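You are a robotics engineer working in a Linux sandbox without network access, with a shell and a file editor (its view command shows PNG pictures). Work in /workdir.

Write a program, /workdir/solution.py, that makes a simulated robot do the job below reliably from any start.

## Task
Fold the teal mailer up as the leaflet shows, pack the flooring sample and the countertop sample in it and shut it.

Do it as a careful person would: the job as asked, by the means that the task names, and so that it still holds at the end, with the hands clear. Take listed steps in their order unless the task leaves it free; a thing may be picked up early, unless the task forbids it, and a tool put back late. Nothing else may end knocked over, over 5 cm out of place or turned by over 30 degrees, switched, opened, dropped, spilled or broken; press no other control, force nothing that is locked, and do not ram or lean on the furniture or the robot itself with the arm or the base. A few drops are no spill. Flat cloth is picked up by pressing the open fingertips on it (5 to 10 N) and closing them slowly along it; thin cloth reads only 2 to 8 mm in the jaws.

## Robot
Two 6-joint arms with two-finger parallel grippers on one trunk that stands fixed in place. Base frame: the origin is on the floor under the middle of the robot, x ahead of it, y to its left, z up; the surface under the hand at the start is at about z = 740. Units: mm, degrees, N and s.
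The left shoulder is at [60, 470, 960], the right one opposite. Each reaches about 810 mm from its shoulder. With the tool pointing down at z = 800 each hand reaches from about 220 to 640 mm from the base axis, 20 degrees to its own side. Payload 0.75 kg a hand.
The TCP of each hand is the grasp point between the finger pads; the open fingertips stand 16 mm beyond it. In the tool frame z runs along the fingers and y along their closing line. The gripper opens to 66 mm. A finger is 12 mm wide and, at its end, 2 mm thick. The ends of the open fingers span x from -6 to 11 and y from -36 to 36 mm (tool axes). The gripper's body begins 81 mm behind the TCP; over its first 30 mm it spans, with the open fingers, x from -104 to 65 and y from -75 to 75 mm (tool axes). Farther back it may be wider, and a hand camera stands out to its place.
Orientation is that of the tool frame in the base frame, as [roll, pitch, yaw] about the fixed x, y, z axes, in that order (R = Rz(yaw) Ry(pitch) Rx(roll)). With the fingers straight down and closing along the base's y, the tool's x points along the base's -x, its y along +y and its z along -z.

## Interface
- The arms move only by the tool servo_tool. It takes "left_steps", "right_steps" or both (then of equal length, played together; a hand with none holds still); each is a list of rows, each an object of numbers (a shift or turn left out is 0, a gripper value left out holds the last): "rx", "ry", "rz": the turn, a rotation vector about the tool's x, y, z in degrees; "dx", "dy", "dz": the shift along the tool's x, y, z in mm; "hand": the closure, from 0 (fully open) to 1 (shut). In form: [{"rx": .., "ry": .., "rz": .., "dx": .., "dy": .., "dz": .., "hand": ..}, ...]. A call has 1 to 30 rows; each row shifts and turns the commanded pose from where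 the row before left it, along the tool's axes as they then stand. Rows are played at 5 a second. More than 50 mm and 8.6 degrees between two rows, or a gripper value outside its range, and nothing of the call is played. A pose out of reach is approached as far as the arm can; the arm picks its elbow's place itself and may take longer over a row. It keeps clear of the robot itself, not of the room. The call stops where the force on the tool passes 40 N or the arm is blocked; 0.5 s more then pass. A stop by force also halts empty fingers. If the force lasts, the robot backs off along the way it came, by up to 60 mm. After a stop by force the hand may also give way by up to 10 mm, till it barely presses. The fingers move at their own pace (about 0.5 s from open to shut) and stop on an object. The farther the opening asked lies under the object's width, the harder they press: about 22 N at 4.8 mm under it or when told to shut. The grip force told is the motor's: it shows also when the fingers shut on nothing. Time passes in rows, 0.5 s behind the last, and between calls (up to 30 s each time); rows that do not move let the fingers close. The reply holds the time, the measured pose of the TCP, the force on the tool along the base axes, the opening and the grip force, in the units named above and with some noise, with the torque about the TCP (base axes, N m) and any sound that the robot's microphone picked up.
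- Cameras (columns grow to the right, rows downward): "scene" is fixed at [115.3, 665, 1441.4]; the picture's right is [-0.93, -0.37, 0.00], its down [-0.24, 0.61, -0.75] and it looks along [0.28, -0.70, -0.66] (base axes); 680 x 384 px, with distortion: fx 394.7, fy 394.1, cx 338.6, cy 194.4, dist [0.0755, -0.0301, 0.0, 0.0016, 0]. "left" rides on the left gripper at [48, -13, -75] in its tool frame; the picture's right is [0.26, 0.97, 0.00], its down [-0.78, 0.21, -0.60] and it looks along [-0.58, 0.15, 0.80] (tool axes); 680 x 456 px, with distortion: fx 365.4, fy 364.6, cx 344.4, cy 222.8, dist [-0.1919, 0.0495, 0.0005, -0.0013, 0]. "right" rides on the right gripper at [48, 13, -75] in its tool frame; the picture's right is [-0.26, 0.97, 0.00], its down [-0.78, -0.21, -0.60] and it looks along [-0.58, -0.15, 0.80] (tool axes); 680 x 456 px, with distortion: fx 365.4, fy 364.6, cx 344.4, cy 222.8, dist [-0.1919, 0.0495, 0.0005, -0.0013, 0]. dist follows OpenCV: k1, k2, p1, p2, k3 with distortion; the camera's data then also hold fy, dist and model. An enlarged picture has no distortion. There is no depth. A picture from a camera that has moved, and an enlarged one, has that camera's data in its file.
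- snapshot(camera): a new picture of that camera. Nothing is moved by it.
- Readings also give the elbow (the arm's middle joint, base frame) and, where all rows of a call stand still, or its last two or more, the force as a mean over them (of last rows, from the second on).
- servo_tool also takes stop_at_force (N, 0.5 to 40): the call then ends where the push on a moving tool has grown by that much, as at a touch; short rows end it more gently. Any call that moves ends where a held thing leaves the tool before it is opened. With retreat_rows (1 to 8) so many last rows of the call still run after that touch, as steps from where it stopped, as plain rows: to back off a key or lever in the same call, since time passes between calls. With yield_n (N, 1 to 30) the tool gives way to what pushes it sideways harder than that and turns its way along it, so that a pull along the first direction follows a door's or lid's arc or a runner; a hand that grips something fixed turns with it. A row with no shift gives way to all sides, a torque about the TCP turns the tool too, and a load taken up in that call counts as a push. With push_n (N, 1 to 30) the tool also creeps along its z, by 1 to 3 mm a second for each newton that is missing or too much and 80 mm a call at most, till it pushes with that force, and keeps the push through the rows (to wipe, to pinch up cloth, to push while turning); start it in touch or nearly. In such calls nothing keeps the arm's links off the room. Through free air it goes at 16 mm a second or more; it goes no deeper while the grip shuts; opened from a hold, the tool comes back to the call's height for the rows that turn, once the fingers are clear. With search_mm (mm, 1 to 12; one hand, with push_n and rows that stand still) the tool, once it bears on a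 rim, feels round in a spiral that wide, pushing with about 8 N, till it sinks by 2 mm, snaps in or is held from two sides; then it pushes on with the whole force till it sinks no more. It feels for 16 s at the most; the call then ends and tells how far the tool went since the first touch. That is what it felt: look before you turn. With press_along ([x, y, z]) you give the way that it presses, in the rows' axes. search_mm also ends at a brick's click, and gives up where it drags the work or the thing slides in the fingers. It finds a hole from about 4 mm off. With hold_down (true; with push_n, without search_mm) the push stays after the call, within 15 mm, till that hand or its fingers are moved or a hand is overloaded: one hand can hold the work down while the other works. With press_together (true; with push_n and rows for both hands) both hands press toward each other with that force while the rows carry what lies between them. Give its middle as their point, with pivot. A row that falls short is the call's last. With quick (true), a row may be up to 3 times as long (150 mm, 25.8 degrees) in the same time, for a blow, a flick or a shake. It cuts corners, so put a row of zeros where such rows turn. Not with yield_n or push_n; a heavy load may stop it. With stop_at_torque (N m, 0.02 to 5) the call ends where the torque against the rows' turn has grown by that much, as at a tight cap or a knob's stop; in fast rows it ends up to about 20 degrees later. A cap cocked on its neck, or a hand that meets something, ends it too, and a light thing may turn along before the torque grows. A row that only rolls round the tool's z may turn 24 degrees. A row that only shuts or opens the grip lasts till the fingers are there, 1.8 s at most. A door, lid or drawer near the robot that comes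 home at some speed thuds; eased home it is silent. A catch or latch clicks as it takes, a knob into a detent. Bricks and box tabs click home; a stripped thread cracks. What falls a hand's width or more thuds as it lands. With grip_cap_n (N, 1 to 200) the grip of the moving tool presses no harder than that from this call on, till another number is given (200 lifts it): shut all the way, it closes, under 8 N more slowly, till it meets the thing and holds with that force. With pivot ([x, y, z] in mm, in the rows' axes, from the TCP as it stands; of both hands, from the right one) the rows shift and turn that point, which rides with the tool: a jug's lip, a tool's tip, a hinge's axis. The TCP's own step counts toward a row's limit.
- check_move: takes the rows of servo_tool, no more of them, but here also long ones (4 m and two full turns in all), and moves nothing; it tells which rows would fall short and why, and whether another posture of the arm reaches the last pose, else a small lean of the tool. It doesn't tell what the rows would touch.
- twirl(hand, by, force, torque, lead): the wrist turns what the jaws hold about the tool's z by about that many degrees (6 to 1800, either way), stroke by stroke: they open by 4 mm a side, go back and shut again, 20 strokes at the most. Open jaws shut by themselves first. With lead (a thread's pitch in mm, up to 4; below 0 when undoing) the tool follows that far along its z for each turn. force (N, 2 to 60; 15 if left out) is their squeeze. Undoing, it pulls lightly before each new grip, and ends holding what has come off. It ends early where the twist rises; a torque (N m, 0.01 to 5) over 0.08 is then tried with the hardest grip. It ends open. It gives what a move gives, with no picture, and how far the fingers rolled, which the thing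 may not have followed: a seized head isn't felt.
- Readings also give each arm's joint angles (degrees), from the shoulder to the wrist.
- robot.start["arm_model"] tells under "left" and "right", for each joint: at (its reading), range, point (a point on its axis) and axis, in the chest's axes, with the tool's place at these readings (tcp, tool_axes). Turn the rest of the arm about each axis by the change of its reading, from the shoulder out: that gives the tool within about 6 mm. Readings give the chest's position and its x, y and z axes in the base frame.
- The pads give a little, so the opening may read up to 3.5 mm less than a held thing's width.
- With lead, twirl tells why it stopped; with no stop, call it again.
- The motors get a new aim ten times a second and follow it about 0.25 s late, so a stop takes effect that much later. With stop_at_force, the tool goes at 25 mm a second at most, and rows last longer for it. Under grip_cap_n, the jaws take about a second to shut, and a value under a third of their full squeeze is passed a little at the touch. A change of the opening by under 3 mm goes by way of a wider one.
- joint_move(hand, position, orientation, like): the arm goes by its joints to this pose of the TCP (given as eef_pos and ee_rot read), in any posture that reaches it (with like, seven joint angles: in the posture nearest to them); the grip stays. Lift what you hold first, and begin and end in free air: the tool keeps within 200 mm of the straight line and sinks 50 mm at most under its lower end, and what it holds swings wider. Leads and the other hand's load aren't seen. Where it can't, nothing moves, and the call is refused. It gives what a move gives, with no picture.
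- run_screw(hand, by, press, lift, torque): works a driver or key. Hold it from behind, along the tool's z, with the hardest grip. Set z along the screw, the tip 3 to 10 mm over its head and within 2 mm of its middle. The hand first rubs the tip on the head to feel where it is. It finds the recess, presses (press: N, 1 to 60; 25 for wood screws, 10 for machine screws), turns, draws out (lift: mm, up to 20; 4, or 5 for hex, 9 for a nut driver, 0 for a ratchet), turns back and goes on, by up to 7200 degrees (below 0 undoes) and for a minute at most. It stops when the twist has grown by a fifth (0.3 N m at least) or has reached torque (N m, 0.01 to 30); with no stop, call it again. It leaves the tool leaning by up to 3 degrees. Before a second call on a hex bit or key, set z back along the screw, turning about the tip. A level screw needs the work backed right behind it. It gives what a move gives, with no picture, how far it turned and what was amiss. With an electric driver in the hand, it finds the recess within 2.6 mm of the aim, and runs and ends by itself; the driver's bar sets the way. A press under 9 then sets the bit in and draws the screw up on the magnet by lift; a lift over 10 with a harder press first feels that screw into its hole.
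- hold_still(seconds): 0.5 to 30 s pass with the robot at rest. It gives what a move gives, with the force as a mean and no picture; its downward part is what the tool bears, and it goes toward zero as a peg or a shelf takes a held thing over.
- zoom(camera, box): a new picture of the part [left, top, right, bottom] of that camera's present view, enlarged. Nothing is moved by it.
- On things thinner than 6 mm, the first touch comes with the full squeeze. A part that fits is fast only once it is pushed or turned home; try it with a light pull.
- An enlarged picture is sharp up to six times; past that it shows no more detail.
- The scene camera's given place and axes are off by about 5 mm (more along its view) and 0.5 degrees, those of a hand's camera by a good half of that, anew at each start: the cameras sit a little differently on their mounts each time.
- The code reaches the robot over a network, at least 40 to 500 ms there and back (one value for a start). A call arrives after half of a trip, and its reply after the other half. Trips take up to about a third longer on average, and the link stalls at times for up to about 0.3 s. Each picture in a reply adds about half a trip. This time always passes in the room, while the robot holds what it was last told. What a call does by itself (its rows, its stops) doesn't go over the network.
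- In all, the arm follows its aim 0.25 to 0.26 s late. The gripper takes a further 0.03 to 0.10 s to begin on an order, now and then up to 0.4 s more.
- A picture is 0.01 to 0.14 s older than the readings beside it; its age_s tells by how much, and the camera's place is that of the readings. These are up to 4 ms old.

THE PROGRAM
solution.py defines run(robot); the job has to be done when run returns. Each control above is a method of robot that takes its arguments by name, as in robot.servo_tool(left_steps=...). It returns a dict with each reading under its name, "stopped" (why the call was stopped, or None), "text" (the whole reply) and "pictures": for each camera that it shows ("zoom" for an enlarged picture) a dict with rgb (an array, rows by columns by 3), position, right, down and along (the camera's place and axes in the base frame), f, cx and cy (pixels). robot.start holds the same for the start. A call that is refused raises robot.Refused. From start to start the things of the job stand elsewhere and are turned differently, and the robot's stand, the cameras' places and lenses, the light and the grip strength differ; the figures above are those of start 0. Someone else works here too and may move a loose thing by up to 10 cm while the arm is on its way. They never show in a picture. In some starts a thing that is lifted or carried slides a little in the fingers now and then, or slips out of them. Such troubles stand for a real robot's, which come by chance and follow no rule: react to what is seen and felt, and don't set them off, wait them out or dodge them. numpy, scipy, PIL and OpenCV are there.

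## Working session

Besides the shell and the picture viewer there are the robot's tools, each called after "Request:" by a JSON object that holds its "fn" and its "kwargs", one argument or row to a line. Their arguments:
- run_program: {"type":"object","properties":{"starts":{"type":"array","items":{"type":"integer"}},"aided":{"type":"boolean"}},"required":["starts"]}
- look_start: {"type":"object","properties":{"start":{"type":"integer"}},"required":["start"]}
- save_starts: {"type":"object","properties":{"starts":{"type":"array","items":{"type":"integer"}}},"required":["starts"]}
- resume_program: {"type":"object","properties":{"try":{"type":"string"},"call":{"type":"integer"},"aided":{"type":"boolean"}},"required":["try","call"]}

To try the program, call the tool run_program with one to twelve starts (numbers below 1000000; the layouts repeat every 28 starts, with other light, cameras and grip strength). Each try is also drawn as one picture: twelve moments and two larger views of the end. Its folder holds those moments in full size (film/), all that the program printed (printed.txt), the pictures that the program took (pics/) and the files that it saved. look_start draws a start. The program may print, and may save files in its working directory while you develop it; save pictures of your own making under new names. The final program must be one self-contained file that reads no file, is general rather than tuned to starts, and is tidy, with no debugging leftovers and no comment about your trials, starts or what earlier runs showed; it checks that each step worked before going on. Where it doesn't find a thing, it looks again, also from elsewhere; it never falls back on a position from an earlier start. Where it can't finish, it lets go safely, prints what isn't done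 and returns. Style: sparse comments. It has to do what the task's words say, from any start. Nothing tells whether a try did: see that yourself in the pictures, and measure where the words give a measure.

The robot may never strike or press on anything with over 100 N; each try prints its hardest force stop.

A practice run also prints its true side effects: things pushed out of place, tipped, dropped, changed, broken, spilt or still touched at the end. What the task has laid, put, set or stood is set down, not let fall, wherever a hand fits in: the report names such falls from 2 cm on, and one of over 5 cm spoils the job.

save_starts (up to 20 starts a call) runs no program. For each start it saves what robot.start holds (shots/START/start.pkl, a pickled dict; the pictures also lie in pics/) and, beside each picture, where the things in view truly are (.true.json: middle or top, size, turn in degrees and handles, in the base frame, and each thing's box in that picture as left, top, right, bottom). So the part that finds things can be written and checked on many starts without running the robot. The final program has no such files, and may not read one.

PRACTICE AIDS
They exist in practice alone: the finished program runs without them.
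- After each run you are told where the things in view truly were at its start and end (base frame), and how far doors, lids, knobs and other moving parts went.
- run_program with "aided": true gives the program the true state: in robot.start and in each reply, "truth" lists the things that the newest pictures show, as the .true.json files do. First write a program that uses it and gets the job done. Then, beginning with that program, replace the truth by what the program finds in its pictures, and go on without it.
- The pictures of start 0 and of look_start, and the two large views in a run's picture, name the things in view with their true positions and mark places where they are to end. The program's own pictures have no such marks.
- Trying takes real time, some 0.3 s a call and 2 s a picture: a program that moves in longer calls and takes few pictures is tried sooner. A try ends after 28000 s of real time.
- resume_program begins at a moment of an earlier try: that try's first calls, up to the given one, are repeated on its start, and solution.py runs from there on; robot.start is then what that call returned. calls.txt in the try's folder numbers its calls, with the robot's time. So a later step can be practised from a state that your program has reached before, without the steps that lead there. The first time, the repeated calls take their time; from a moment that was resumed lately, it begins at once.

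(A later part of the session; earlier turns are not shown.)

```bash
cd /workdir && cat src/b_vision.py src/c_sight.py dev/over.py dev/x1.py
```

```text
# ---------------------------------------------------------------- shapes

def mirrored(points):
    return [(-u, v) for u, v in points]


def symmetric(points):
    return points + mirrored(points)[::-1]


def blank():
    """The die-cut: for each panel its parent, a point on its crease, the way out from that, and its outline."""
    panels = {
        'floor': (None, None, None, symmetric([(93.3, -56.6), (93.3, 56.6)])),
        'front': ('floor', (0, -56.6), (0, -1), symmetric([(90, -121.6), (90, -56.6)])),
        'back': ('floor', (0, 56.6), (0, 1), symmetric([(90, 56.6), (90, 121.8)])),
        'lid': ('back', (0, 121.8), (0, 1), symmetric([(81.8, 121.8), (81.8, 231)])),
        'tuck': ('lid', (0, 231), (0, 1), symmetric([(77, 231), (77, 270), (70.3, 283), (56, 290)])),
    }
    for side in NAME:
        for name, parent, crease, outline in (
            ('front ear', 'front', 90, [(90, -119), (114.5, -118.8), (140.2, -103.5), (140.2, -61), (90, -61)]),
            ('back ear', 'back', 90, [(90, 61), (140.2, 61), (140.2, 103.5), (114.5, 118.5), (90, 118.5)]),
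            ('outer', 'floor', 93.3, [(93.3, -58), (158.3, -58), (158.3, 58), (93.3, 58)]),
            ('rim', ('outer', side), 158.3, [(158.3, -53.8), (165, -53.8), (165, 53.8), (158.3, 53.8)]),
            ('inner', ('rim', side), 165, [(165, -53.8), (226, -51.2), (226, 51.2), (165, 53.8)]),
            ('wing', 'lid', 81.8, [(81.8, 125), (100, 129), (122.5, 149.5), (136.5, 169), (136.5, 204), (81.8, 225)]),
        ):
            panels[name, side] = parent, (side * crease, 0), (side, 0), outline if side > 0 else mirrored(outline)[::-1]
    return panels


def placed(axes, point):
    return np.r_[np.c_[axes, point], [[0, 0, 0, 1]]]


class Shape:
    """Flat faces with points along their edges. A state begins with x, y, z, two tilts and the yaw."""

    def __init__(self, outlines, half_thickness):
        self.outlines = [np.c_[outline, np.zeros(len(outline)), np.ones(len(outline))] for outline in outlines]
        self.half = half_thickness
        points = []
        for face, outline in enumerate(self.outlines):
            for a, b in zip(outline, np.roll(outline, -1, 0)):
                count = int(np.linalg.norm(b - a) / 6)
                points += [(face, a + (b - a) * (k + .5) / count, [*unit(b - a)]) for k in range(count)]
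        self.face, self.points, self.tangents = map(np.array, zip(*points))

    @staticmethod
    def base(state):
        return placed(turn((0, 0, state[5])) @ turn((*state[3:5], 0)), state[:3])

    def edges(self, state, eye):
        """The edge points on the side that faces the eye, their tangents and the faces' normals toward the eye."""
        frames = self.frames(state)[self.face, :3]
        points = np.einsum('nij,nj->ni', frames, self.points)
        facing = np.sign(((eye - points) * frames[..., 2]).sum(1))[:, None]
        tangents = np.einsum('nij,nj->ni', frames, self.tangents) * facing
        return points + frames[..., 2] * facing * self.half, tangents

    def covers(self, state, eye, points):
        """Whether the rays from the eye through the points meet the shape."""
        covered = np.zeros(points.shape[:-1], bool)
        for face, outline in zip(self.frames(state), self.outlines):
            origin, rays = (eye - face[:3, 3]) @ face[:3, :3], (points - eye) @ face[:3, :3]
            reach = (np.sign(origin[2]) * self.half - origin[2]) / (rays[..., 2] + 1e-9)
            sides = np.roll(outline, -1, 0) - outline
            inward = np.c_[-sides[:, 1], sides[:, 0]]
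            spots = origin[:2] + rays[..., :2] * reach[..., None]
            covered |= (reach > 0) & (spots @ inward.T >= (outline[:, :2] * inward).sum(1)).all(-1)
        return covered

    def silhouette(self, state, eye):
        """The edge points on the outline as seen from the eye: their numbers, places and outward directions."""
        points, tangents = self.edges(state, eye)
        outward = np.cross(tangents, eye - points)
        outward /= np.linalg.norm(outward, axis=1)[:, None]
        covered = self.covers(state, eye, points[:, None] + outward[:, None] * np.array([2, 3.5, 6, -3])[:, None])
        index = np.nonzero(~covered[:, :3].any(1) & covered[:, 3])[0]
        return index, points[index], outward[index]


class Mailer(Shape):
    """The state goes on with the angle of each crease."""
    colour = 'teal'

    def __init__(self):
        self.panels = blank()
        self.index = {name: 5 + k for k, name in enumerate(self.panels) if k}
        super().__init__([panel[3] for panel in self.panels.values()], 1.5)

    def frames(self, state):
        frames = {'floor': self.base(state) @ placed(np.eye(3), 1.5 * UP)}
        for name, (parent, crease, out, _) in list(self.panels.items())[1:]:
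            fold = turn(np.array([out[1], -out[0], 0]) * state[self.index[name]])
            crease = np.array([*crease, 0])
            frames[name] = frames[parent] @ placed(fold, crease - fold @ crease)
        return np.array(list(frames.values()))


class Block(Shape):
    colour = 'warm'

    def __init__(self, name, length, width, height):
        self.name, self.length, self.width, self.height = name, length, width, height
        half = np.array([length, width, height]) / 2
        self.sides, outlines = [], []
        for x, y, z in ((0, 1, 2), (1, 2, 0), (2, 0, 1)):
            for sign in (1, -1):
                self.sides.append(placed(np.eye(3)[:, [x, y, z]], sign * half[z] * np.eye(3)[z] + half[2] * UP))
                outlines.append(symmetric([(half[x], -half[y]), (half[x], half[y])]))
        super().__init__(outlines, 0)

    def frames(self, state):
        return self.base(state) @ np.array(self.sides)


MAILER = Mailer()
SAMPLES = {RIGHT: Block('flooring sample', 100, 48, 16), LEFT: Block('countertop sample', 85, 52, 17)}


# ---------------------------------------------------------------- pictures

class View:
    """A picture with its camera's pose, its colour maps and a mask of what the robot leaves clear."""

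    def __init__(self, picture, arms, side, calibration):
        self.side = side
        u, _, vt = np.linalg.svd(np.c_[picture['right'], picture['down'], picture['along']])
        self.read_pose = placed(u @ vt, picture['position'])
        self.q = arms[side].q.copy() if side else None
        self.focal = np.array([picture['f'], picture.get('fy', picture['f'])])
        self.centre = np.array([picture['cx'], picture['cy']])
        self.dist = picture.get('dist', np.zeros(5))
        self.pose = self.corrected(calibration)
        red, green, blue = np.log(cv2.GaussianBlur(picture['rgb'].astype(np.float32), (0, 0), .8) + 6).transpose(2, 0, 1)
        self.maps = {'teal': np.clip((green - red - .22) / .36, 0, 1), 'warm': np.clip(red - blue, -.2, .7) / .6}
        self.clear = np.ones(red.shape, np.float32)
        spheres = np.r_[arms[LEFT].spheres(), arms[RIGHT].spheres()]
        pixels, scale = self.project(spheres[:, :3])
        for pixel, radius, k in zip(pixels, spheres[:, 3], scale):
            if 0 < k < self.focal[0] / (radius + 20):
                cv2.circle(self.clear, tuple(np.round(pixel).astype(int)), int(1.1 * k * radius + 2), 0, -1)

    def corrected(self, calibration):
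        """The camera's true pose, given the errors of its mount and then those of its arm's joints."""
        mount = placed(turn(calibration[3:6]), calibration[:3])
        if not self.side:
            return self.read_pose @ mount
        read, true = (placed(*forward(self.side, q)[::-1]) for q in (self.q, self.q + calibration[6:]))
        return true @ np.linalg.inv(read) @ self.read_pose @ mount

    @property
    def eye(self):
        return self.pose[:3, 3]

    def project(self, points, pose=None):
        """The pixels of points, and the pixels per mm there (0 for points far outside the view)."""
        pose = self.pose if pose is None else pose
        local = (points - pose[:3, 3]) @ pose[:3, :3]
        depth = np.maximum(local[..., 2], 1)
        x, y = np.clip(local[..., 0] / depth, -1.7, 1.7), np.clip(local[..., 1] / depth, -1.7, 1.7)
        k1, k2, p1, p2, _ = self.dist
        r2 = x * x + y * y
        gain = 1 + k1 * r2 + k2 * r2 * r2
        x, y = x * gain + 2 * p1 * x * y + p2 * (r2 + 2 * x * x), y * gain + p1 * (r2 + 2 * y * y) + 2 * p2 * x * y
        return np.stack([x, y], -1) * self.focal + self.centre, self.focal[0] / depth * (r2 < 2.8) * (depth > 1)

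    @staticmethod
    def sample(image, pixels):
        pixels = pixels.astype(np.float32)
        return cv2.remap(image, pixels[..., 0], pixels[..., 1], cv2.INTER_LINEAR)

    def contrast(self, colour, inside, outside):
        """How much more of the colour there is at the inner points than at the outer ones, where both are clear."""
        pixels = self.project(inside)[0], self.project(outside)[0]
        clear = (self.sample(self.clear, pixels[0]) * self.sample(self.clear, pixels[1])) > .99
        rise = (PLATE_TOP - outside[..., 2]) / (self.eye[2] - outside[..., 2])
        clear &= (rise < 0) | (outside[..., 0] + rise * (self.eye[0] - outside[..., 0]) > PLATE_EDGE)
        return (self.sample(self.maps[colour], pixels[0]) - self.sample(self.maps[colour], pixels[1])) * clear, clear

    def match(self, shape, state, radius):
        """Looks across the outline for the colour's edge, up to radius away."""
        index, points, outward = shape.silhouette(state, self.eye)
        if not len(index):
            return Match(self, index, np.zeros((0, 2)), np.zeros((0, 2)), 0)
        offsets = np.linspace(-radius, radius, 33)
        width = np.maximum(radius / 6, 1.6 / np.maximum(self.project(points)[1], .1))[:, None, None]
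        line = points[:, None] + outward[:, None] * offsets[:, None]
        contrast, clear = self.contrast(shape.colour, line - outward[:, None] * width, line + outward[:, None] * width)
        best = (contrast * (1 - .4 * (offsets / radius) ** 2)).argmax(1)
        rows = np.arange(len(index))
        seen = clear[:, 8:25].all(1)
        found = seen & (contrast[rows, best] > .35) & (best % 32 > 0)
        points, outward = line[rows, best][found], outward[found]
        pixels = self.project(points)[0]
        along = self.project(points + shape.edges(state, self.eye)[1][index[found]])[0] - pixels
        normals = along[:, ::-1] * [1, -1]
        normals /= ((self.project(points + outward)[0] - pixels) * normals).sum(1)[:, None]
        return Match(self, index[found], pixels, normals, seen.sum())


class Match(namedtuple('Match', 'view index pixels normals tried')):
    """Edge points of a shape found in a view."""

    def misses(self, shape, state, pose=None):
        points = shape.edges(state, self.view.eye)[0][self.index]
        return ((self.view.project(points, pose)[0] - self.pixels) * self.normals).sum(1)


def solve(misses, start, prior, spread, scale, rounds=2):
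    """Robust least squares with a Gaussian prior; gives the estimate and its spread."""
    x, free = start.copy(), np.nonzero(spread)[0]
    for _ in range(rounds):
        miss = misses(x)
        slopes = np.array([misses(x + .02 * np.eye(len(x))[k]) - miss for k in free]).T / .02
        weights = .15 / (scale ** 2 + miss ** 2)
        information = slopes.T * weights @ slopes + np.diag(spread[free] ** -2.0)
        x[free] -= np.linalg.solve(information, slopes.T @ (weights * miss) + (x - prior)[free] / spread[free] ** 2)
    spread = np.zeros(len(x))
    spread[free] = np.sqrt(np.diag(np.linalg.inv(information)))
    return x, spread


Fit = namedtuple('Fit', 'state spread hits share matches')


def track(shape, views, prior, spread, radii=(14, 9, 6, 4, 3), start=None):
    """Fits the shape's outline to the colour edges near it."""
    state = prior if start is None else start
    for radius in radii:
        matches = [view.match(shape, state, radius) for view in views]
        state, left = solve(lambda x: np.concatenate([m.misses(shape, x) for m in matches]),
                            state, prior, spread, max(1, radius / 3))
    hits = sum((np.abs(m.misses(shape, state)) < 2.5).sum() for m in matches)
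    return Fit(state, left, hits, hits / max(1, sum(m.tried for m in matches)), matches)


def search(shape, views, state, shifts, turns, margin):
    """The state, among those shifted and turned on the table, whose outline has the colour inside and not outside."""
    best = -np.inf, state
    for angle in turns:
        turned = state + np.eye(len(state))[5] * angle
        scores = np.zeros(len(shifts))
        for view in views:
            _, points, outward = shape.silhouette(turned, view.eye)
            keep = slice(None, None, 1 + len(points) // 90)
            points, outward = points[keep] + shifts[:, None], outward[keep] * margin
            contrast, clear = view.contrast(shape.colour, points - outward, points + outward)
            scores += (contrast - .3 * clear).mean(1)
        if scores.max() > best[0]:
            best = scores.max(), turned + np.r_[shifts[scores.argmax()], np.zeros(len(state) - 3)]
    return best[1]


def grid(reach_x, reach_y, step):
    x, y = np.meshgrid(np.arange(-reach_x, reach_x + 1, step), np.arange(-reach_y, reach_y + 1, step))
    return np.c_[x.ravel(), y.ravel(), np.zeros(x.size)]


# ---------------------------------------------------------------- keeping track of the mailer

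SCENE = 0
AHEAD = np.array([1.0, 0, 0])
# How far off a camera's mount (mm, degrees) and an arm's joints (degrees) may be.
CAMERA_SPREAD = {SCENE: np.array([5, 5, 9, .5, .5, .5]),
                 LEFT: np.array([3, 3, 3, .35, .35, .35, 1.5, 1.5, 1.5, 3, 3, 3])}
CAMERA_SPREAD[RIGHT] = CAMERA_SPREAD[LEFT]


def outward(side):
    return np.array([0.0, -side, 0])


def leaning(toward, degrees, camera):
    """Fingers down, the hand leaning over toward one direction, its camera on the side of another."""
    c, s = cs(degrees)
    return frame(-c * UP - s * unit(toward), np.asarray(camera, float))


class Sight:
    """The cameras' calibration and the mailer's state as last seen."""

    def __init__(self, robot):
        self.robot, self.arms = robot, Arms(robot)
        self.calibration = {camera: np.zeros(len(spread)) for camera, spread in CAMERA_SPREAD.items()}
        self.state = np.r_[320, -20, TABLE, 0, 0, -90, np.zeros(len(MAILER.index))]
        self.scene = None

    def view(self, camera, picture=None):
        if picture is None:
            name = NAME.get(camera, 'scene')
            picture = self.robot.snapshot(camera=name)['pictures'][name]
        return View(picture, self.arms, camera, self.calibration[camera])

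    def zoomed(self, points):
        """The scene camera's view, enlarged around the points."""
        pixels = self.scene.project(points)[0]
        low = np.clip(pixels.min(0) - 12, 0, np.array(self.scene.clear.shape[::-1]) - 60)
        high = np.clip(pixels.max(0) + 12, low + 50, np.array(self.scene.clear.shape[::-1]) - 1)
        box = [int(k) for k in (*low, *high)]
        return self.view(SCENE, self.robot.zoom(camera='scene', box=box)['pictures']['zoom'])


# ================= development overlay =================
import pickle,time,traceback
np.set_printoptions(precision=1,suppress=True,linewidth=200)
LOG=[]; DRY=False
def thing(T,name):
    for t in T or []:
        if t['name']==name: return t
SHORT={'front wall':'front','back wall':'back','lid':'lid','tuck flap':'tuck'}
for s_,w_ in NAME.items(): SHORT.update({w_+' front ear':('front ear',s_),w_+' back ear':('back ear',s_),w_+' outer wall':('outer',s_),w_+' wall top':('rim',s_),w_+' inner wall':('inner',s_),w_+' lid wing':('wing',s_)})
def tag(k): return k[0] if isinstance(k,str) else 'LR'[k[1]>0]+''.join(w[0] for w in k[0].split())
class Spy:
    """counts calls, keeps the newest truth, hides it from the program"""
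    def __init__(s,robot):
        s.r=robot; s.start=robot.start; s.Refused=robot.Refused; s.n=0; s.t=robot.start.get('t',0); s.T={}; s.job=None; s.see(robot.start)
    def see(s,r):
        s.t=r.get('t',s.t)
        if r.get('truth'): s.T={t['name']:t for t in r['truth']}
    def __getattr__(s,name):
        def call(**k):
            r=getattr(s.r,name)(**k); s.n+=1; s.see(r)
            if r.get('stopped') and 'held thing' not in r['stopped']: print('  !!',s.n,r['stopped'])
            if r.get('heard'): print('  heard',s.n,r['heard'])
            if s.job and name in('snapshot','zoom') and not DRY:
                p=dict(next(iter(r['pictures'].values()))); p['rgb']=cv2.imencode('.jpg',p['rgb'],[1,95])[1]
                LOG.append(('pic',s.n,k['camera'],p,{h:(a.q.copy(),a.gap,a.slack.copy()) for h,a in s.job.arms.arm.items()},s.job.state.copy(),{k:v.copy() for k,v in s.job.calibration.items()},s.T))
            return r
        return call
    def angles(s):
        m=s.T.get('teal mailer'); A={SHORT[n[12:]]:t['now'] for n,t in s.T.items() if n[12:] in SHORT and 'now' in t}
        return ('M%d,%d,%d/%d/%d '%(*m['centre'],m['yaw'],m['tilt']) if m else '')+' '.join(sorted('%s=%.0f'%(tag(k),v) for k,v in A.items() if abs(v)>.5))
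def run(robot):
    t0=time.time(); spy=Spy(robot)
    try: main(spy)
    except Exception as e: print('CRASH',repr(e),[(f.name,f.lineno) for f in traceback.extract_tb(e.__traceback__)][2:])
    finally: print('real',round(time.time()-t0),'calls',spy.n,'t',round(spy.t)); pickle.dump(LOG,open('log.pkl','wb'))
def main(robot):
    j=Sight(robot); robot.job=j; A=j.arms
    V=[j.view(k,robot.start['pictures'][NAME.get(k,'scene')]) for k in (0,-1,1)]; j.scene=V[0]
    j.state=search(MAILER,V,j.state,grid(120,180,12),range(-54,55,6),12); c=np.array([np.clip(j.state[0],290,340),np.clip(j.state[1],-50,50),740])
    X=AHEAD; at=lambda s,x,y,z:c+x*X+y*outward(s)+z*UP
    home=lambda s:(at(s,0,200,170),leaning(outward(s),0,outward(s)),66)
    A.together({s:[home(s)] for s in NAME},rest=2); j.zoomed(MAILER.edges(j.state,j.scene.eye)[0]); j.view(1); j.view(-1)
    for s in NAME:
        o=outward(s)
        for p,R in (((-50,70,60),(o,0,o)),((10,60,160),(o,15,-X)),((50,130,60),(o,0,-X)),((70,80,90),(-X,25,-X)),((60,170,80),(o+.5*X,45,-X)),((70,90,140),(o+.3*X,60,-X)),((40,90,140),(o,20,-X)),((0,30,110),(o,28,-o-.2*X)),((20,100,130),(o,10,X+o)),((150,80,130),(o,25,X))):
            A.go(s,(at(s,*p),leaning(*R)),rest=2); j.view(s)
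        A.go(s,(at(s,40,260,170),home(s)[1]),rest=2); j.view(s)
    j.zoomed(MAILER.edges(j.state,j.scene.eye)[0])
```

```bash
cd /workdir && cat dev/lib2.py dev/s1.py
```

```text
import numpy as np, cv2, time, pickle
from scipy.spatial.transform import Rotation as Rot
np.set_printoptions(precision=1,suppress=True,linewidth=200)
SIDE={'left':1,'right':-1}
FLANGE=np.array([[0,0,1],[0,1,0],[-1,0,0.]])
def unit(v):
    v=np.asarray(v,float); return v/np.linalg.norm(v)
def rot(axis,deg): return Rot.from_rotvec(unit(axis)*np.radians(deg)).as_matrix()
def frame(z,x=None,y=None):
    z=unit(z)
    if x is not None:
        x=np.asarray(x,float); x=unit(x-z*(x@z)); y=np.cross(z,x)
    else:
        y=np.asarray(y,float); y=unit(y-z*(y@z)); x=np.cross(y,z)
    return np.c_[x,y,z]
def Rx(a): c,s=np.cos(a),np.sin(a); return np.array([[1,0,0],[0,c,-s],[0,s,c]])
def Ry(a): c,s=np.cos(a),np.sin(a); return np.array([[c,0,s],[0,1,0],[-s,0,c]])
def Rz(a): c,s=np.cos(a),np.sin(a); return np.array([[c,-s,0],[s,c,0],[0,0,1]])
def fk(side,q):
    sg=SIDE[side]; q=np.radians(q)
    R=Rz(-sg*q[0])@Ry(q[1]); p=np.array([60,470*sg,960.])+R@[59.55,0,300]
    R=R@Ry(q[2]-np.pi/2); p=p+R[:,0]*300
    R=R@Rx(-sg*q[3])@Ry(q[4])@Rx(-sg*q[5])
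    return p+R[:,0]*199.8,R@FLANGE
def ik(side,p,R,near):
    sg=SIDE[side]
    w=p-R[:,2]*199.8-[60,470*sg,960]; a=np.arctan2(w[1],w[0]); r=np.hypot(w[0],w[1]); L1=np.hypot(59.55,300); off=np.arctan2(59.55,300)
    d=np.hypot(r,w[2]); e=np.arccos(np.clip((d*d-L1*L1-9e4)/(600*L1),-1,1))
    q2=np.arctan2(r,w[2])-np.arctan2(300*np.sin(e),L1+300*np.cos(e))-off; q3=e+off
    M=(Rz(a)@Ry(q2+q3-np.pi/2)).T@R@FLANGE.T
    b=np.arccos(np.clip(M[0,0],-1,1)); a4=np.arctan2(M[1,0],-M[2,0]); a6=np.arctan2(M[0,1],M[0,2])
    c=[np.degrees([-sg*a,q2,q3,-sg*x,y,-sg*z]) for x,y,z in ((a4,b,a6),(a4+np.pi,-b,a6+np.pi))]
    c=[near+(k-near+180)%360-180 for k in c]
    return min(c,key=lambda k:np.abs(k-near).sum())
def pose(r,h): return np.array(r[h+'_eef_pos'],float), Rot.from_euler('xyz',r[h+'_ee_rot'],degrees=True).as_matrix()
LOG=[]
GIVE=np.array([.2,.2,.16,.8,.42,1.])
TIP=np.array([5.5,0,16.])
def gravity(q):
    q=np.radians(q); a=q[1]+q[2]-np.pi/2
    r1=59.55*np.cos(q[1])+300*np.sin(q[1]); r2=300*np.cos(a); r3=75*(np.cos(a)*np.cos(q[4])-np.sin(a)*np.sin(q[4])*np.cos(q[3]))
    g3=.75*r2/2+.95*(r2+r3)
    return np.array([0,(.48+1.7)*r1+g3,g3,0,0,0])*.00981
def lag(q):
    g=gravity(q); return g*[0,.16,.13,0,0,0],np.array([.2,.42,.2,.22,.3,.25])+.1*np.abs(g)
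class Arm:
    def __init__(s,h,r):
        s.h=h; s.tip=TIP.copy(); s.off=np.zeros(6); s.read(r); s.cmd=(pose(r,h)[0]+[0,0,8],np.diag([-1.,1,-1])); s.qc=s.q.copy(); s.qd=s.q.copy(); s.slack=np.zeros(6); s.bias=np.zeros(6); s.load=np.zeros(6); s.grip=1-r[h+'_finger_gap']/66.1; s.grip=float(np.clip(s.grip,0,1))
    def read(s,r):
        s.q=ik(s.h,*pose(r,s.h),np.array(r[s.h+'_joint angles'])[[0,1,3,4,5,6]]); s.F=np.array(r[s.h+'_contact_force']); s.gap=r[s.h+'_finger_gap']
    def true(s,q=None):
        p,R=fk(s.h,(s.q if q is None else q)+s.off); return p+R@s.tip,R
    def joints(s,p,R): return ik(s.h,p-R@s.tip,R,s.qd+s.off)-s.off
    def jac(s,q=None):
        q=s.q if q is None else q; p=s.true(q)[0]
        return np.array([(s.true(q+d*.01)[0]-p)/np.radians(.01) for d in np.eye(6)]).T
    def rebase(s):
        p=s.true()[0]; s.qd=s.joints(p,s.true(s.qd)[1]); return p
    def resync(s):
        sag,band=lag(s.q); s.cmd=fk(s.h,s.q+s.slack*band-sag+s.load); s.bias=np.zeros(6)
    def row(s,qc=None):
        if qc is None: sag,band=lag(s.qd); qc=s.qd+s.slack*band-sag+s.load+s.bias
        p,R=fk(s.h,qc); p0,R0=s.cmd; d=R0.T@(p-p0); w=np.degrees(Rot.from_matrix(R0.T@R).as_rotvec()); s.cmd=(p,R); s.qc=qc
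        return dict(dx=d[0],dy=d[1],dz=d[2],rx=w[0],ry=w[1],rz=w[2],hand=s.grip,at=(p,R))
    def rows(s,way,step,turn):
        out=[]; p,R=s.true(s.qd)
        for w in way:
            p1=np.asarray(w[0],float); R1=R if w[1] is None else w[1]
            g0=s.grip; g1=w[2] if len(w)>2 and w[2] is not None else g0
            swing=Rot.align_vectors(R1[:,2],R[:,2])[0].as_rotvec(); twist=Rot.from_matrix((Rot.from_rotvec(swing).as_matrix()@R).T@R1).as_rotvec()[2]
            end=s.qd[5]-SIDE[s.h]*np.degrees(twist); goal=ik(s.h,p1-R1@s.tip,R1,np.r_[s.qd[:5],end])[5]
            if abs(goal)>180: twist+=2*np.pi*np.sign(goal)*SIDE[s.h]
            n=int(max(1,np.ceil(np.linalg.norm(p1-p)/step),np.ceil(np.degrees(np.hypot(np.linalg.norm(swing),twist))/turn)))
            for t in np.arange(1,n+1)/n:
                q=s.joints(p+(p1-p)*t,Rot.from_rotvec(swing*t).as_matrix()@R@Rz(twist*t)); s.grip=float(g0+(g1-g0)*t)
                load=s.load if len(w)<4 else GIVE*(s.jac(q).T@np.asarray(w[3],float))/1000
                s.slack=np.clip(s.slack+(q-s.qd+(load-s.load)*((load-s.load)*load>0))/.12,-1,1); s.qd=q; s.load=load
                out.append(s.row())
            p,R=p1,R1
        return out
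def split(r):
    d=np.array([r.get(k,0) for k in ('dx','dy','dz')]); w=np.array([r.get(k,0) for k in ('rx','ry','rz')]); n=int(max(np.linalg.norm(d)/49,np.linalg.norm(w)/8.5))+1
    T=Rot.from_rotvec(np.radians(w)/n)
    return [dict(zip(('dx','dy','dz','rx','ry','rz'),[*(T**-i).apply(d)/n,*w/n]),hand=r['hand'],at=r['at']) for i in range(n)]
class Bot:
    def __init__(s,robot):
        s.n=0; s.heard=''; s.z={}; s.robot=robot; s.r=robot.start; s.a={h:Arm(h,s.r) for h in SIDE}
    def sync(s,h,cmd):
        s.n+=1; s.r=s.robot.joint_move(hand=h,position=cmd[0].tolist(),orientation=Rot.from_matrix(cmd[1]).as_euler('xyz',degrees=True).tolist(),like=s.r[h+'_joint angles'])
    def play(s,rows,rest=0,**kw):
        rows={h:[x for r in v for x in split(r)] for h,v in rows.items()}
        n=max(map(len,rows.values()))+rest; i=0
        for h in rows: rows[h]+=[dict(hand=s.a[h].grip,at=s.a[h].cmd)]*(n-len(rows[h]))
        while i<n:
            s.n+=1; s.r=s.robot.servo_tool(**{h+'_steps':[{k:x for k,x in r.items() if k!='at'} for r in v[i:i+30]] for h,v in rows.items()},**kw); stop=s.r['stopped']; s.heard+=s.r.get('heard') or ''
            extra=[l for l in s.r['text'].split('\n') if not l.startswith(('t:','stop','left_','right_','chest','left joints','right joints'))]
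            if stop or extra: print('  !!',s.n,stop,extra)
            assert 'out of reach' not in s.r['text']
            if not stop: i+=30
            elif 'held thing' in stop:
                i+=int(stop.split()[3])
                for h in rows: s.sync(h,rows[h][i-1]['at'])
            else:
                for h in rows:
                    a=s.a[h]; a.read(s.r); a.qd=a.q.copy(); a.slack=np.zeros(6); a.load=np.zeros(6); a.row(); s.sync(h,a.cmd)
                break
        for h,a in s.a.items(): a.read(s.r)
        LOG.append(('state',s.n,pickle.dumps(({h:vars(a) for h,a in s.a.items()},s.c,s.M,s.z))))
        LOG.append(('go',{h:a.cmd for h,a in s.a.items()},{k:v for k,v in s.r.items() if k!='pictures'}))
        return s.r
    def go(s,left=None,right=None,step=30,turn=5.5,rest=0,**kw):
        return s.play({h:s.a[h].rows(w,step,turn) for h,w in (('left',left),('right',right)) if w is not None},rest,**kw)
    def settle(s,*hs,tol=.8,n=4):
        for _ in range(n):
            rows={}
            for h in hs:
                a=s.a[h]
                if np.linalg.norm(a.true()[0]-a.true(a.qd)[0])>tol:
                    e=a.qd-a.q; m=np.abs(e)>.06; same=a.slack*np.sign(e)>.6
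                    a.bias=a.bias+e*m*np.where(same,1,.5); a.slack=np.where(m,np.sign(e),a.slack); rows[h]=[a.row()]
            if not rows: break
            s.play(rows)
    def touch(s,h,d=(0,0,-1),far=20,step=1.5,rise=4):
        a=s.a[h]; d=unit(d); p,R=a.true(a.qd); base=[]
        for k in range(1,int(far/step)+1):
            s.go(**{h:[(p+d*k*step,R)]}); f=-a.F@d
            if len(base)>=2 and f>np.median(base[-3:])+rise:
                a.qd=a.q.copy(); return a.true()[0]
            base.append(f)
    def wait(s,t): s.n+=1; s.r=s.robot.hold_still(seconds=t)
    def calm(s,h,keep=0):
        s.a[h].slack=s.a[h].slack*keep; s.play({h:[s.a[h].row()]})
    def press(s,h,F):
        s.go(**{h:[(*s.a[h].true(s.a[h].qd),None,F)]})
    def place(s,r):
        m=thing(r,'teal mailer')
        if m and m['tilt']<5: s.c=np.array([*m['centre'][:2],740.]); s.M=rot((0,0,1),m['yaw'])
    def show(s,h,tag=''):
        a=s.a[h]; p,R=a.true(); c,C=a.true(a.qd)
        f=lambda v:'(%s)'%' '.join('%.1f'%x for x in v); print(s.n,tag,h[0],'tip',f(s.local(p)),'e',f(s.M.T@(p-c)),'F',f(s.M.T@a.F),angles(s.r),*(['gap',a.gap] if 1<a.gap<64 else []))
    def F(s,z,**k): return frame(s.M@z,**{a:s.M@v for a,v in k.items()})
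    def local(s,p): return s.M.T@(p-s.c)
    def world(s,u,v,z): return s.c+s.M@[u,v,z]
    def snap(s,cam,tag=''):
        s.n+=1; r=s.robot.snapshot(camera=cam); LOG.append(('pic',tag,cam,r['pictures'][cam],{k:v for k,v in s.r.items() if k!='pictures'},r.get('truth'))); return r
    def zoom(s,cam,box,tag=''):
        s.n+=1; r=s.robot.zoom(camera=cam,box=[int(b) for b in box]); LOG.append(('zoom',tag,cam,r['pictures']['zoom'],{k:v for k,v in s.r.items() if k!='pictures'},r.get('truth'))); return r
    def watch(s,P=None,size=330):
        c=s.robot.start['pictures'].get('scene',SCENE) if 'pictures' in s.robot.start else SCENE
        q=np.array([c['right'],c['down'],c['along']])@((s.world(0,30,40) if P is None else P)-c['position']); x,y=q[:2]/q[2]*c['f']+[c['cx'],c['cy']]; w=size/2/q[2]*c['f']
        r=s.zoom('scene',[max(0,x-w),max(0,y-w*.6),min(679,x+w),min(383,y+w*.6)]); print('   ',angles(r)); return r
SCENE=None
def angles(r):
    T=r.get('truth') or []; m=thing(r,'teal mailer')
    short=lambda n:''.join(w[0] for w in n.split()[2:])+('g' if n.endswith('wing') else '')
    return ('M%d,%d,%d/%d/%d '%(*m['centre'],m['yaw'],m['tilt']) if m else '')+' '.join(sorted(f"{short(t['name'])}={t['now']:.0f}" for t in T if 'now' in t and 'mailer' in t['name'] and abs(t['now'])>.5))
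def thing(r,name):
    for t in r.get('truth') or []:
        if t['name']==name: return t
def start4(robot):
    global SCENE
    SCENE=dict(SCENE4)
    b=Bot(robot); b.c=np.array([339,38,740.]); b.M=rot((0,0,1),-88.8)
    b.a['left'].off=np.array([1.1,.4,-.6,-1.9,-.6,-.2]); b.a['right'].off=np.array([-.4,1.1,-1.1,0,1.4,-3.7])
    if RESUME:
        b.n,st=RESUME; A,b.c,b.M,b.z=pickle.loads(st)
        for h in A:
            a=b.a[h]; vars(a).update(A[h]); p=a.true()[0]; a.read(robot.start) if RESUME[0] and 'truth' in robot.start and robot.start['t']>1 else 0
            if np.linalg.norm(a.true()[0]-p)>6: print('resync',h,a.true()[0]-p); a.resync()
    return b
RESUME=None
def run(robot):
    t0=time.time()
    try: main(robot)
    except Exception as e: import traceback; print('FAIL',repr(e),[(f.name,f.lineno) for f in traceback.extract_tb(e.__traceback__)][2:])
    finally: print('real',round(time.time()-t0)); pickle.dump(LOG,open('log.pkl','wb'))
SCENE4={k:np.array(v) for k,v in {'position': [249.2, -635.4, 1550.5], 'right': [0.9766, -0.2153, 0.0], 'down': [-0.1613, -0.7319, -0.662], 'along': [0.1425, 0.6465, -0.7495], 'f': 371.8, 'cx': 338.6, 'cy': 194.4} .items()}
DRY=False
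HAND={1:'right',-1:'left'}
UP=np.array([0,0,1.]); FREE=(0,0,0)
def cs(a): return np.cos(np.radians(a)),np.sin(np.radians(a))
def ang(b,name):
    t=thing(b.r,'teal mailer '+name); return t['now'] if t else -99
def land(b,force=8,step=2.5,**start):
    go=dict(start); k=0
    P={h:b.a[h].true(b.a[h].qd) for h in start}
    while go and k<10:
        k+=1; z={h:b.a[h].true()[0][2] for h in go}
        b.go(**{h:[(P[h][0]-UP*k*step,P[h][1])] for h in go})
        go={h:1 for h in go if k==1 or z[h]-b.a[h].true()[0][2]>.45*step}
    b.go(**{h:[(b.a[h].rebase(),None,None,-force*UP)] for h in start})
def holdpose(b,s,lean=30):
    c,n=cs(lean); return frame((0,s*n,-c),x=(-1,0,0))
def leaning(b,s,lean):
    c,n=cs(lean); return b.F((-s*n,0,-c),x=(0,-1,0))
def hold(b,spots,force=18,lean=30,pose=holdpose):
    for s in spots: b.a[HAND[s]].tip=TIP.copy()
    b.go(**{HAND[s]:[(b.world(*uv,90),pose(b,s,lean),1,FREE),(b.world(*uv,7),None)] for s,uv in spots.items()})
    land(b,force,**{HAND[s]:1 for s in spots})
    if force>10:
        for s in spots: b.calm(HAND[s])
def lift(b,*hs,z=90):
    w={}
    for h in hs:
        p,R=b.a[h].true(b.a[h].qd); w[h]=[(p+3*UP,R,None,FREE),(np.array((p[0],p[1],740+z)),R)]
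    b.go(**w)
def park(b,s,x=330,y=230,z=900):
    b.a[HAND[s]].tip=TIP.copy(); b.go(**{HAND[s]:[((x,-s*y,z),holdpose(b,s,20),None,FREE)]})
def drag(b,c,yaw):
    for _ in range(3):
        if np.linalg.norm(b.c[:2]-c)<10 and abs(np.degrees(np.arctan2(b.M[1,0],b.M[0,0]))-yaw)<4: return
        slide(b,c,yaw)
def slide(b,c,yaw,v=35):
    hold(b,{1:(125,v),-1:(-125,v)},10,15)
    uv={h:b.local(b.a[h].true()[0]) for h in SIDE}; y0=np.degrees(np.arctan2(b.M[1,0],b.M[0,0])); c0=b.c; c=np.array([*c,740.])
    n=int(2+abs(yaw-y0)/8)
    b.go(**{h:[(c0+(c-c0)*t+rot(UP,y0+(yaw-y0)*t)@uv[h],None,None,-15*UP) for t in np.arange(1,n+1)/n] for h in SIDE},step=10)
    lift(b,'left','right'); b.c=c; b.M=rot(UP,yaw); b.place(b.r); print(b.n,'drag',angles(b.r))
FLAP={'tuck flap':(1,(42,231),(0,1),59,0),'front wall':(1,(55,-56.6),(0,-1),65,0)}
for s,w in HAND.items():
    FLAP.update({w+' lid wing':(s,(s*81.8,186),(s,0),54.7,0),w+' back ear':(s,(s*90,82),(s,0),50.2,0),w+' inner wall':(s,(s*165,0),(s,0),61,0)})
def strain(a,p,R):
    q=ik(a.h,p,R,np.array([40,30,70,0,60,60.])); d=np.linalg.norm(p-R[:,2]*199.8-[60,470*SIDE[a.h],960])
    return (max(0,d-540)/15)**2+(max(0,30-q[4])/8)**2+(max(0,abs(q[5])-150)/15)**2
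class Flap:
    def __init__(f,b,name,lean=0,m=1):
        s,H,n,f.L,_=FLAP[name]; f.h=HAND[s]; f.H=b.world(*H,0); f.n=b.M@[*n,0]
        side=b.M@((0,-1,0) if n[0] else (s,0,0)); c,k=cs(lean)
        f.R0=frame(-c*UP-k*side,x=m*side); f.sg=np.sign(f.R0[:,1]@f.n); f.x=5.5+5*m*np.sign(lean); f.lean=lean
    @staticmethod
    def best(b,name,keys,prefer=0,m=1):
        def cost(f):
            a=b.a[f.h]; return max(strain(a,f.at(x,0)-f.R(t)@[5.5,f.sg*33,16],f.R(t)) for x,t in keys(f.L))
        return min(((cost(f)+((k-prefer)/20)**2,k,f) for k in range(-20,41,5) for f in [Flap(b,name,k,m)]),key=lambda c:c[:2])[2]
    def R(f,tilt): return rot(np.cross(UP,f.n),tilt)@f.R0
    def at(f,a,z): return f.H+a*f.n+z*UP
def pry(b,name,top=30,cap=11,down=21,push=4,wait=10,m=1,rate=2.5):
    b.place(b.r); f=Flap.best(b,name,lambda L:[(L+8,6),(L-10,-top)],0,m); h=f.h; a=b.a[h]; edge=np.array([f.x,f.sg*33,16]); back=edge*[1,-1,1]; a.tip=edge; load=-down*UP
    b.go(**{h:[(f.at(f.L+9,70),f.R(6),0,FREE),(f.at(f.L+9,b.z.get(h,0)+4),None)]}); land(b,12,**{h:1}); E=a.true()[0]; b.z[name]=b.z[h]=E[2]-740
    a.tip=back; P=E+f.R(2.6)@(back-edge); b.go(**{h:[(P,f.R(2.6),0,-12*UP),(P,f.R(-1.5),0,-12*UP)]}); err=np.degrees((a.true()[0][2]-E[2]-2.6)/67)
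    a.tip=edge; b.go(**{h:[(E,f.R(6+err),0,-6*UP),(E-f.n*18,None,0,-6*UP-3*f.n)]},step=5); E=a.rebase()
    a.tip=back; P=E+f.R(2.6+err)@(back-edge); b.go(**{h:[(P,f.R(2.6+err),0,-12*UP),(P,f.R(2+err),0,load)]})
    b.go(**{h:[(P-f.n*k,None,k/33,load-push*f.n) for k in range(4)]+[(P-f.n*3,None,1)]},rest=2,grip_cap_n=cap); g=a.gap
    a.tip=np.array([f.x,-f.sg*(g/2+1),16]); P=a.rebase(); out=[]
    for t in ((top/3,top*2/3,top) if SLOW else (top,)):
        b.go(**{h:[(P,f.R(-t),1,load-push*f.n)]},turn=2.5 if t<13 else rate,rest=(t==top)*wait); out.append('%.0f g%.1f'%(ang(b,name),a.gap))
    b.go(**{h:[(P,None,0,-3*UP),(P,None,0,FREE),(P+15*UP,None),(P+80*UP,f.R(0))]})
    b.c=b.c+f.n*((E-f.at(f.L,0))@f.n); m=thing(b.r,'teal mailer'); print('edge ref err',m and b.local(np.array(m['centre'])))
    print(b.n,name,f.lean,'z %.1f err %.1f gap %.1f'%(E[2]-740,err,g),out,angles(b.r)); assert DRY or ang(b,name)>3
SLOW=True
def crease(length,t,r): return .074*length*(min(t,12)+.38*max(0,t-12))/r
CREASE={'tuck flap':154,'front wall':180,'left lid wing':109,'right lid wing':109,'left back ear':60,'right back ear':60}
def fold(b,name,wait,tilt=8,lean=0,end=176,slow=10):
    f=Flap.best(b,name,lambda L:[(L+6,tilt),(12-L,tilt)],lean,-1 if lean else 1); h=f.h; a=b.a[h]; a.tip=np.array([f.x,f.sg*33,16]); L=f.L; z=b.z.get(name,b.z[h]); R=f.R(tilt); c,k=cs(tilt); r=L-12
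    arc=lambda t,r=r:f.at(r*cs(t)[0],z+2+r*cs(t)[1])
    push=lambda t:crease(CREASE[name],t,r)*(UP*cs(t)[0]-f.n*cs(t)[1])
    way=[(f.at(L*cs(t)[0]-2-12*k*min(1,t/12),z+max(0,L*cs(t)[1]-12*c)),R,0,-f.n*max(7,crease(CREASE[name],t,r))-UP*2*(t<10)) for t in range(4,76-tilt,7)]+[(arc(t),R,0,push(t)) for t in np.linspace(85-tilt,end,10)]
    b.go(**{h:[(f.at(L+7,80),R,0,FREE),(f.at(L+7,z+2),R),(f.at(L+6,z),R,0,-2*UP),(f.at(L-1,z),R,0,-2*UP-3*f.n)]}); b.show(h,'edge')
    b.go(**{h:way},step=slow); t=ang(b,name); b.show(h,'flat')
    b.n+=1; b.r=b.robot.hold_still(seconds=wait); t1=ang(b,name)
    b.go(**{h:[(arc(t),R,0,push(t)*max(0,t-110)/70) for t in range(end-16,79,-15)]+[(arc(75,L+8),R,0,FREE),(arc(80,L+45),R)]},step=20)
    print(b.n,name,f.lean,'flat %.0f %.0f'%(t,t1),angles(b.r)); assert DRY or t>100
def s_drag1(b): b.place(b.r); drag(b,(260,-15),-106); park(b,-1)
def s_pryR(b):
    pry(b,'right lid wing'); pry(b,'right back ear',cap=8)
def s_pryT(b): pry(b,'tuck flap')
def s_foldR(b):
    b.place(b.r); hold(b,{-1:(-60,-10)},20); fold(b,'right back ear',5); lift(b,'left',z=20); hold(b,{-1:(-65,85)},20); fold(b,'right lid wing',8); lift(b,'left')
def s_foldT(b):
    b.place(b.r); hold(b,{-1:(-45,156)},22,32); fold(b,'tuck flap',8,2,lean=20); lift(b,'left'); park(b,-1)
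def s_drag2(b): b.place(b.r); drag(b,(345,20),-64); park(b,1)
def s_pryL(b):
    pry(b,'left lid wing'); pry(b,'left back ear',cap=8)
def s_foldL(b):
    b.place(b.r); hold(b,{1:(60,-10)},20); fold(b,'left back ear',5); lift(b,'right',z=20); hold(b,{1:(45,45)},20); fold(b,'left lid wing',8); b.watch(); lift(b,'right')
def s_pryF(b): park(b,-1); pry(b,'front wall',24,12,20,3,15)
def s_foldF(b): b.place(b.r); hold(b,{-1:(-45,15)},23,32,leaning); fold(b,'front wall',8,5,lean=15,end=144,slow=2.5); lift(b,'left')
def steps(robot,*names):
    b=start4(robot)
    for n in names: print('==',n,'from call',b.n); globals()['s_'+n](b)
    print('== end',b.n)
```

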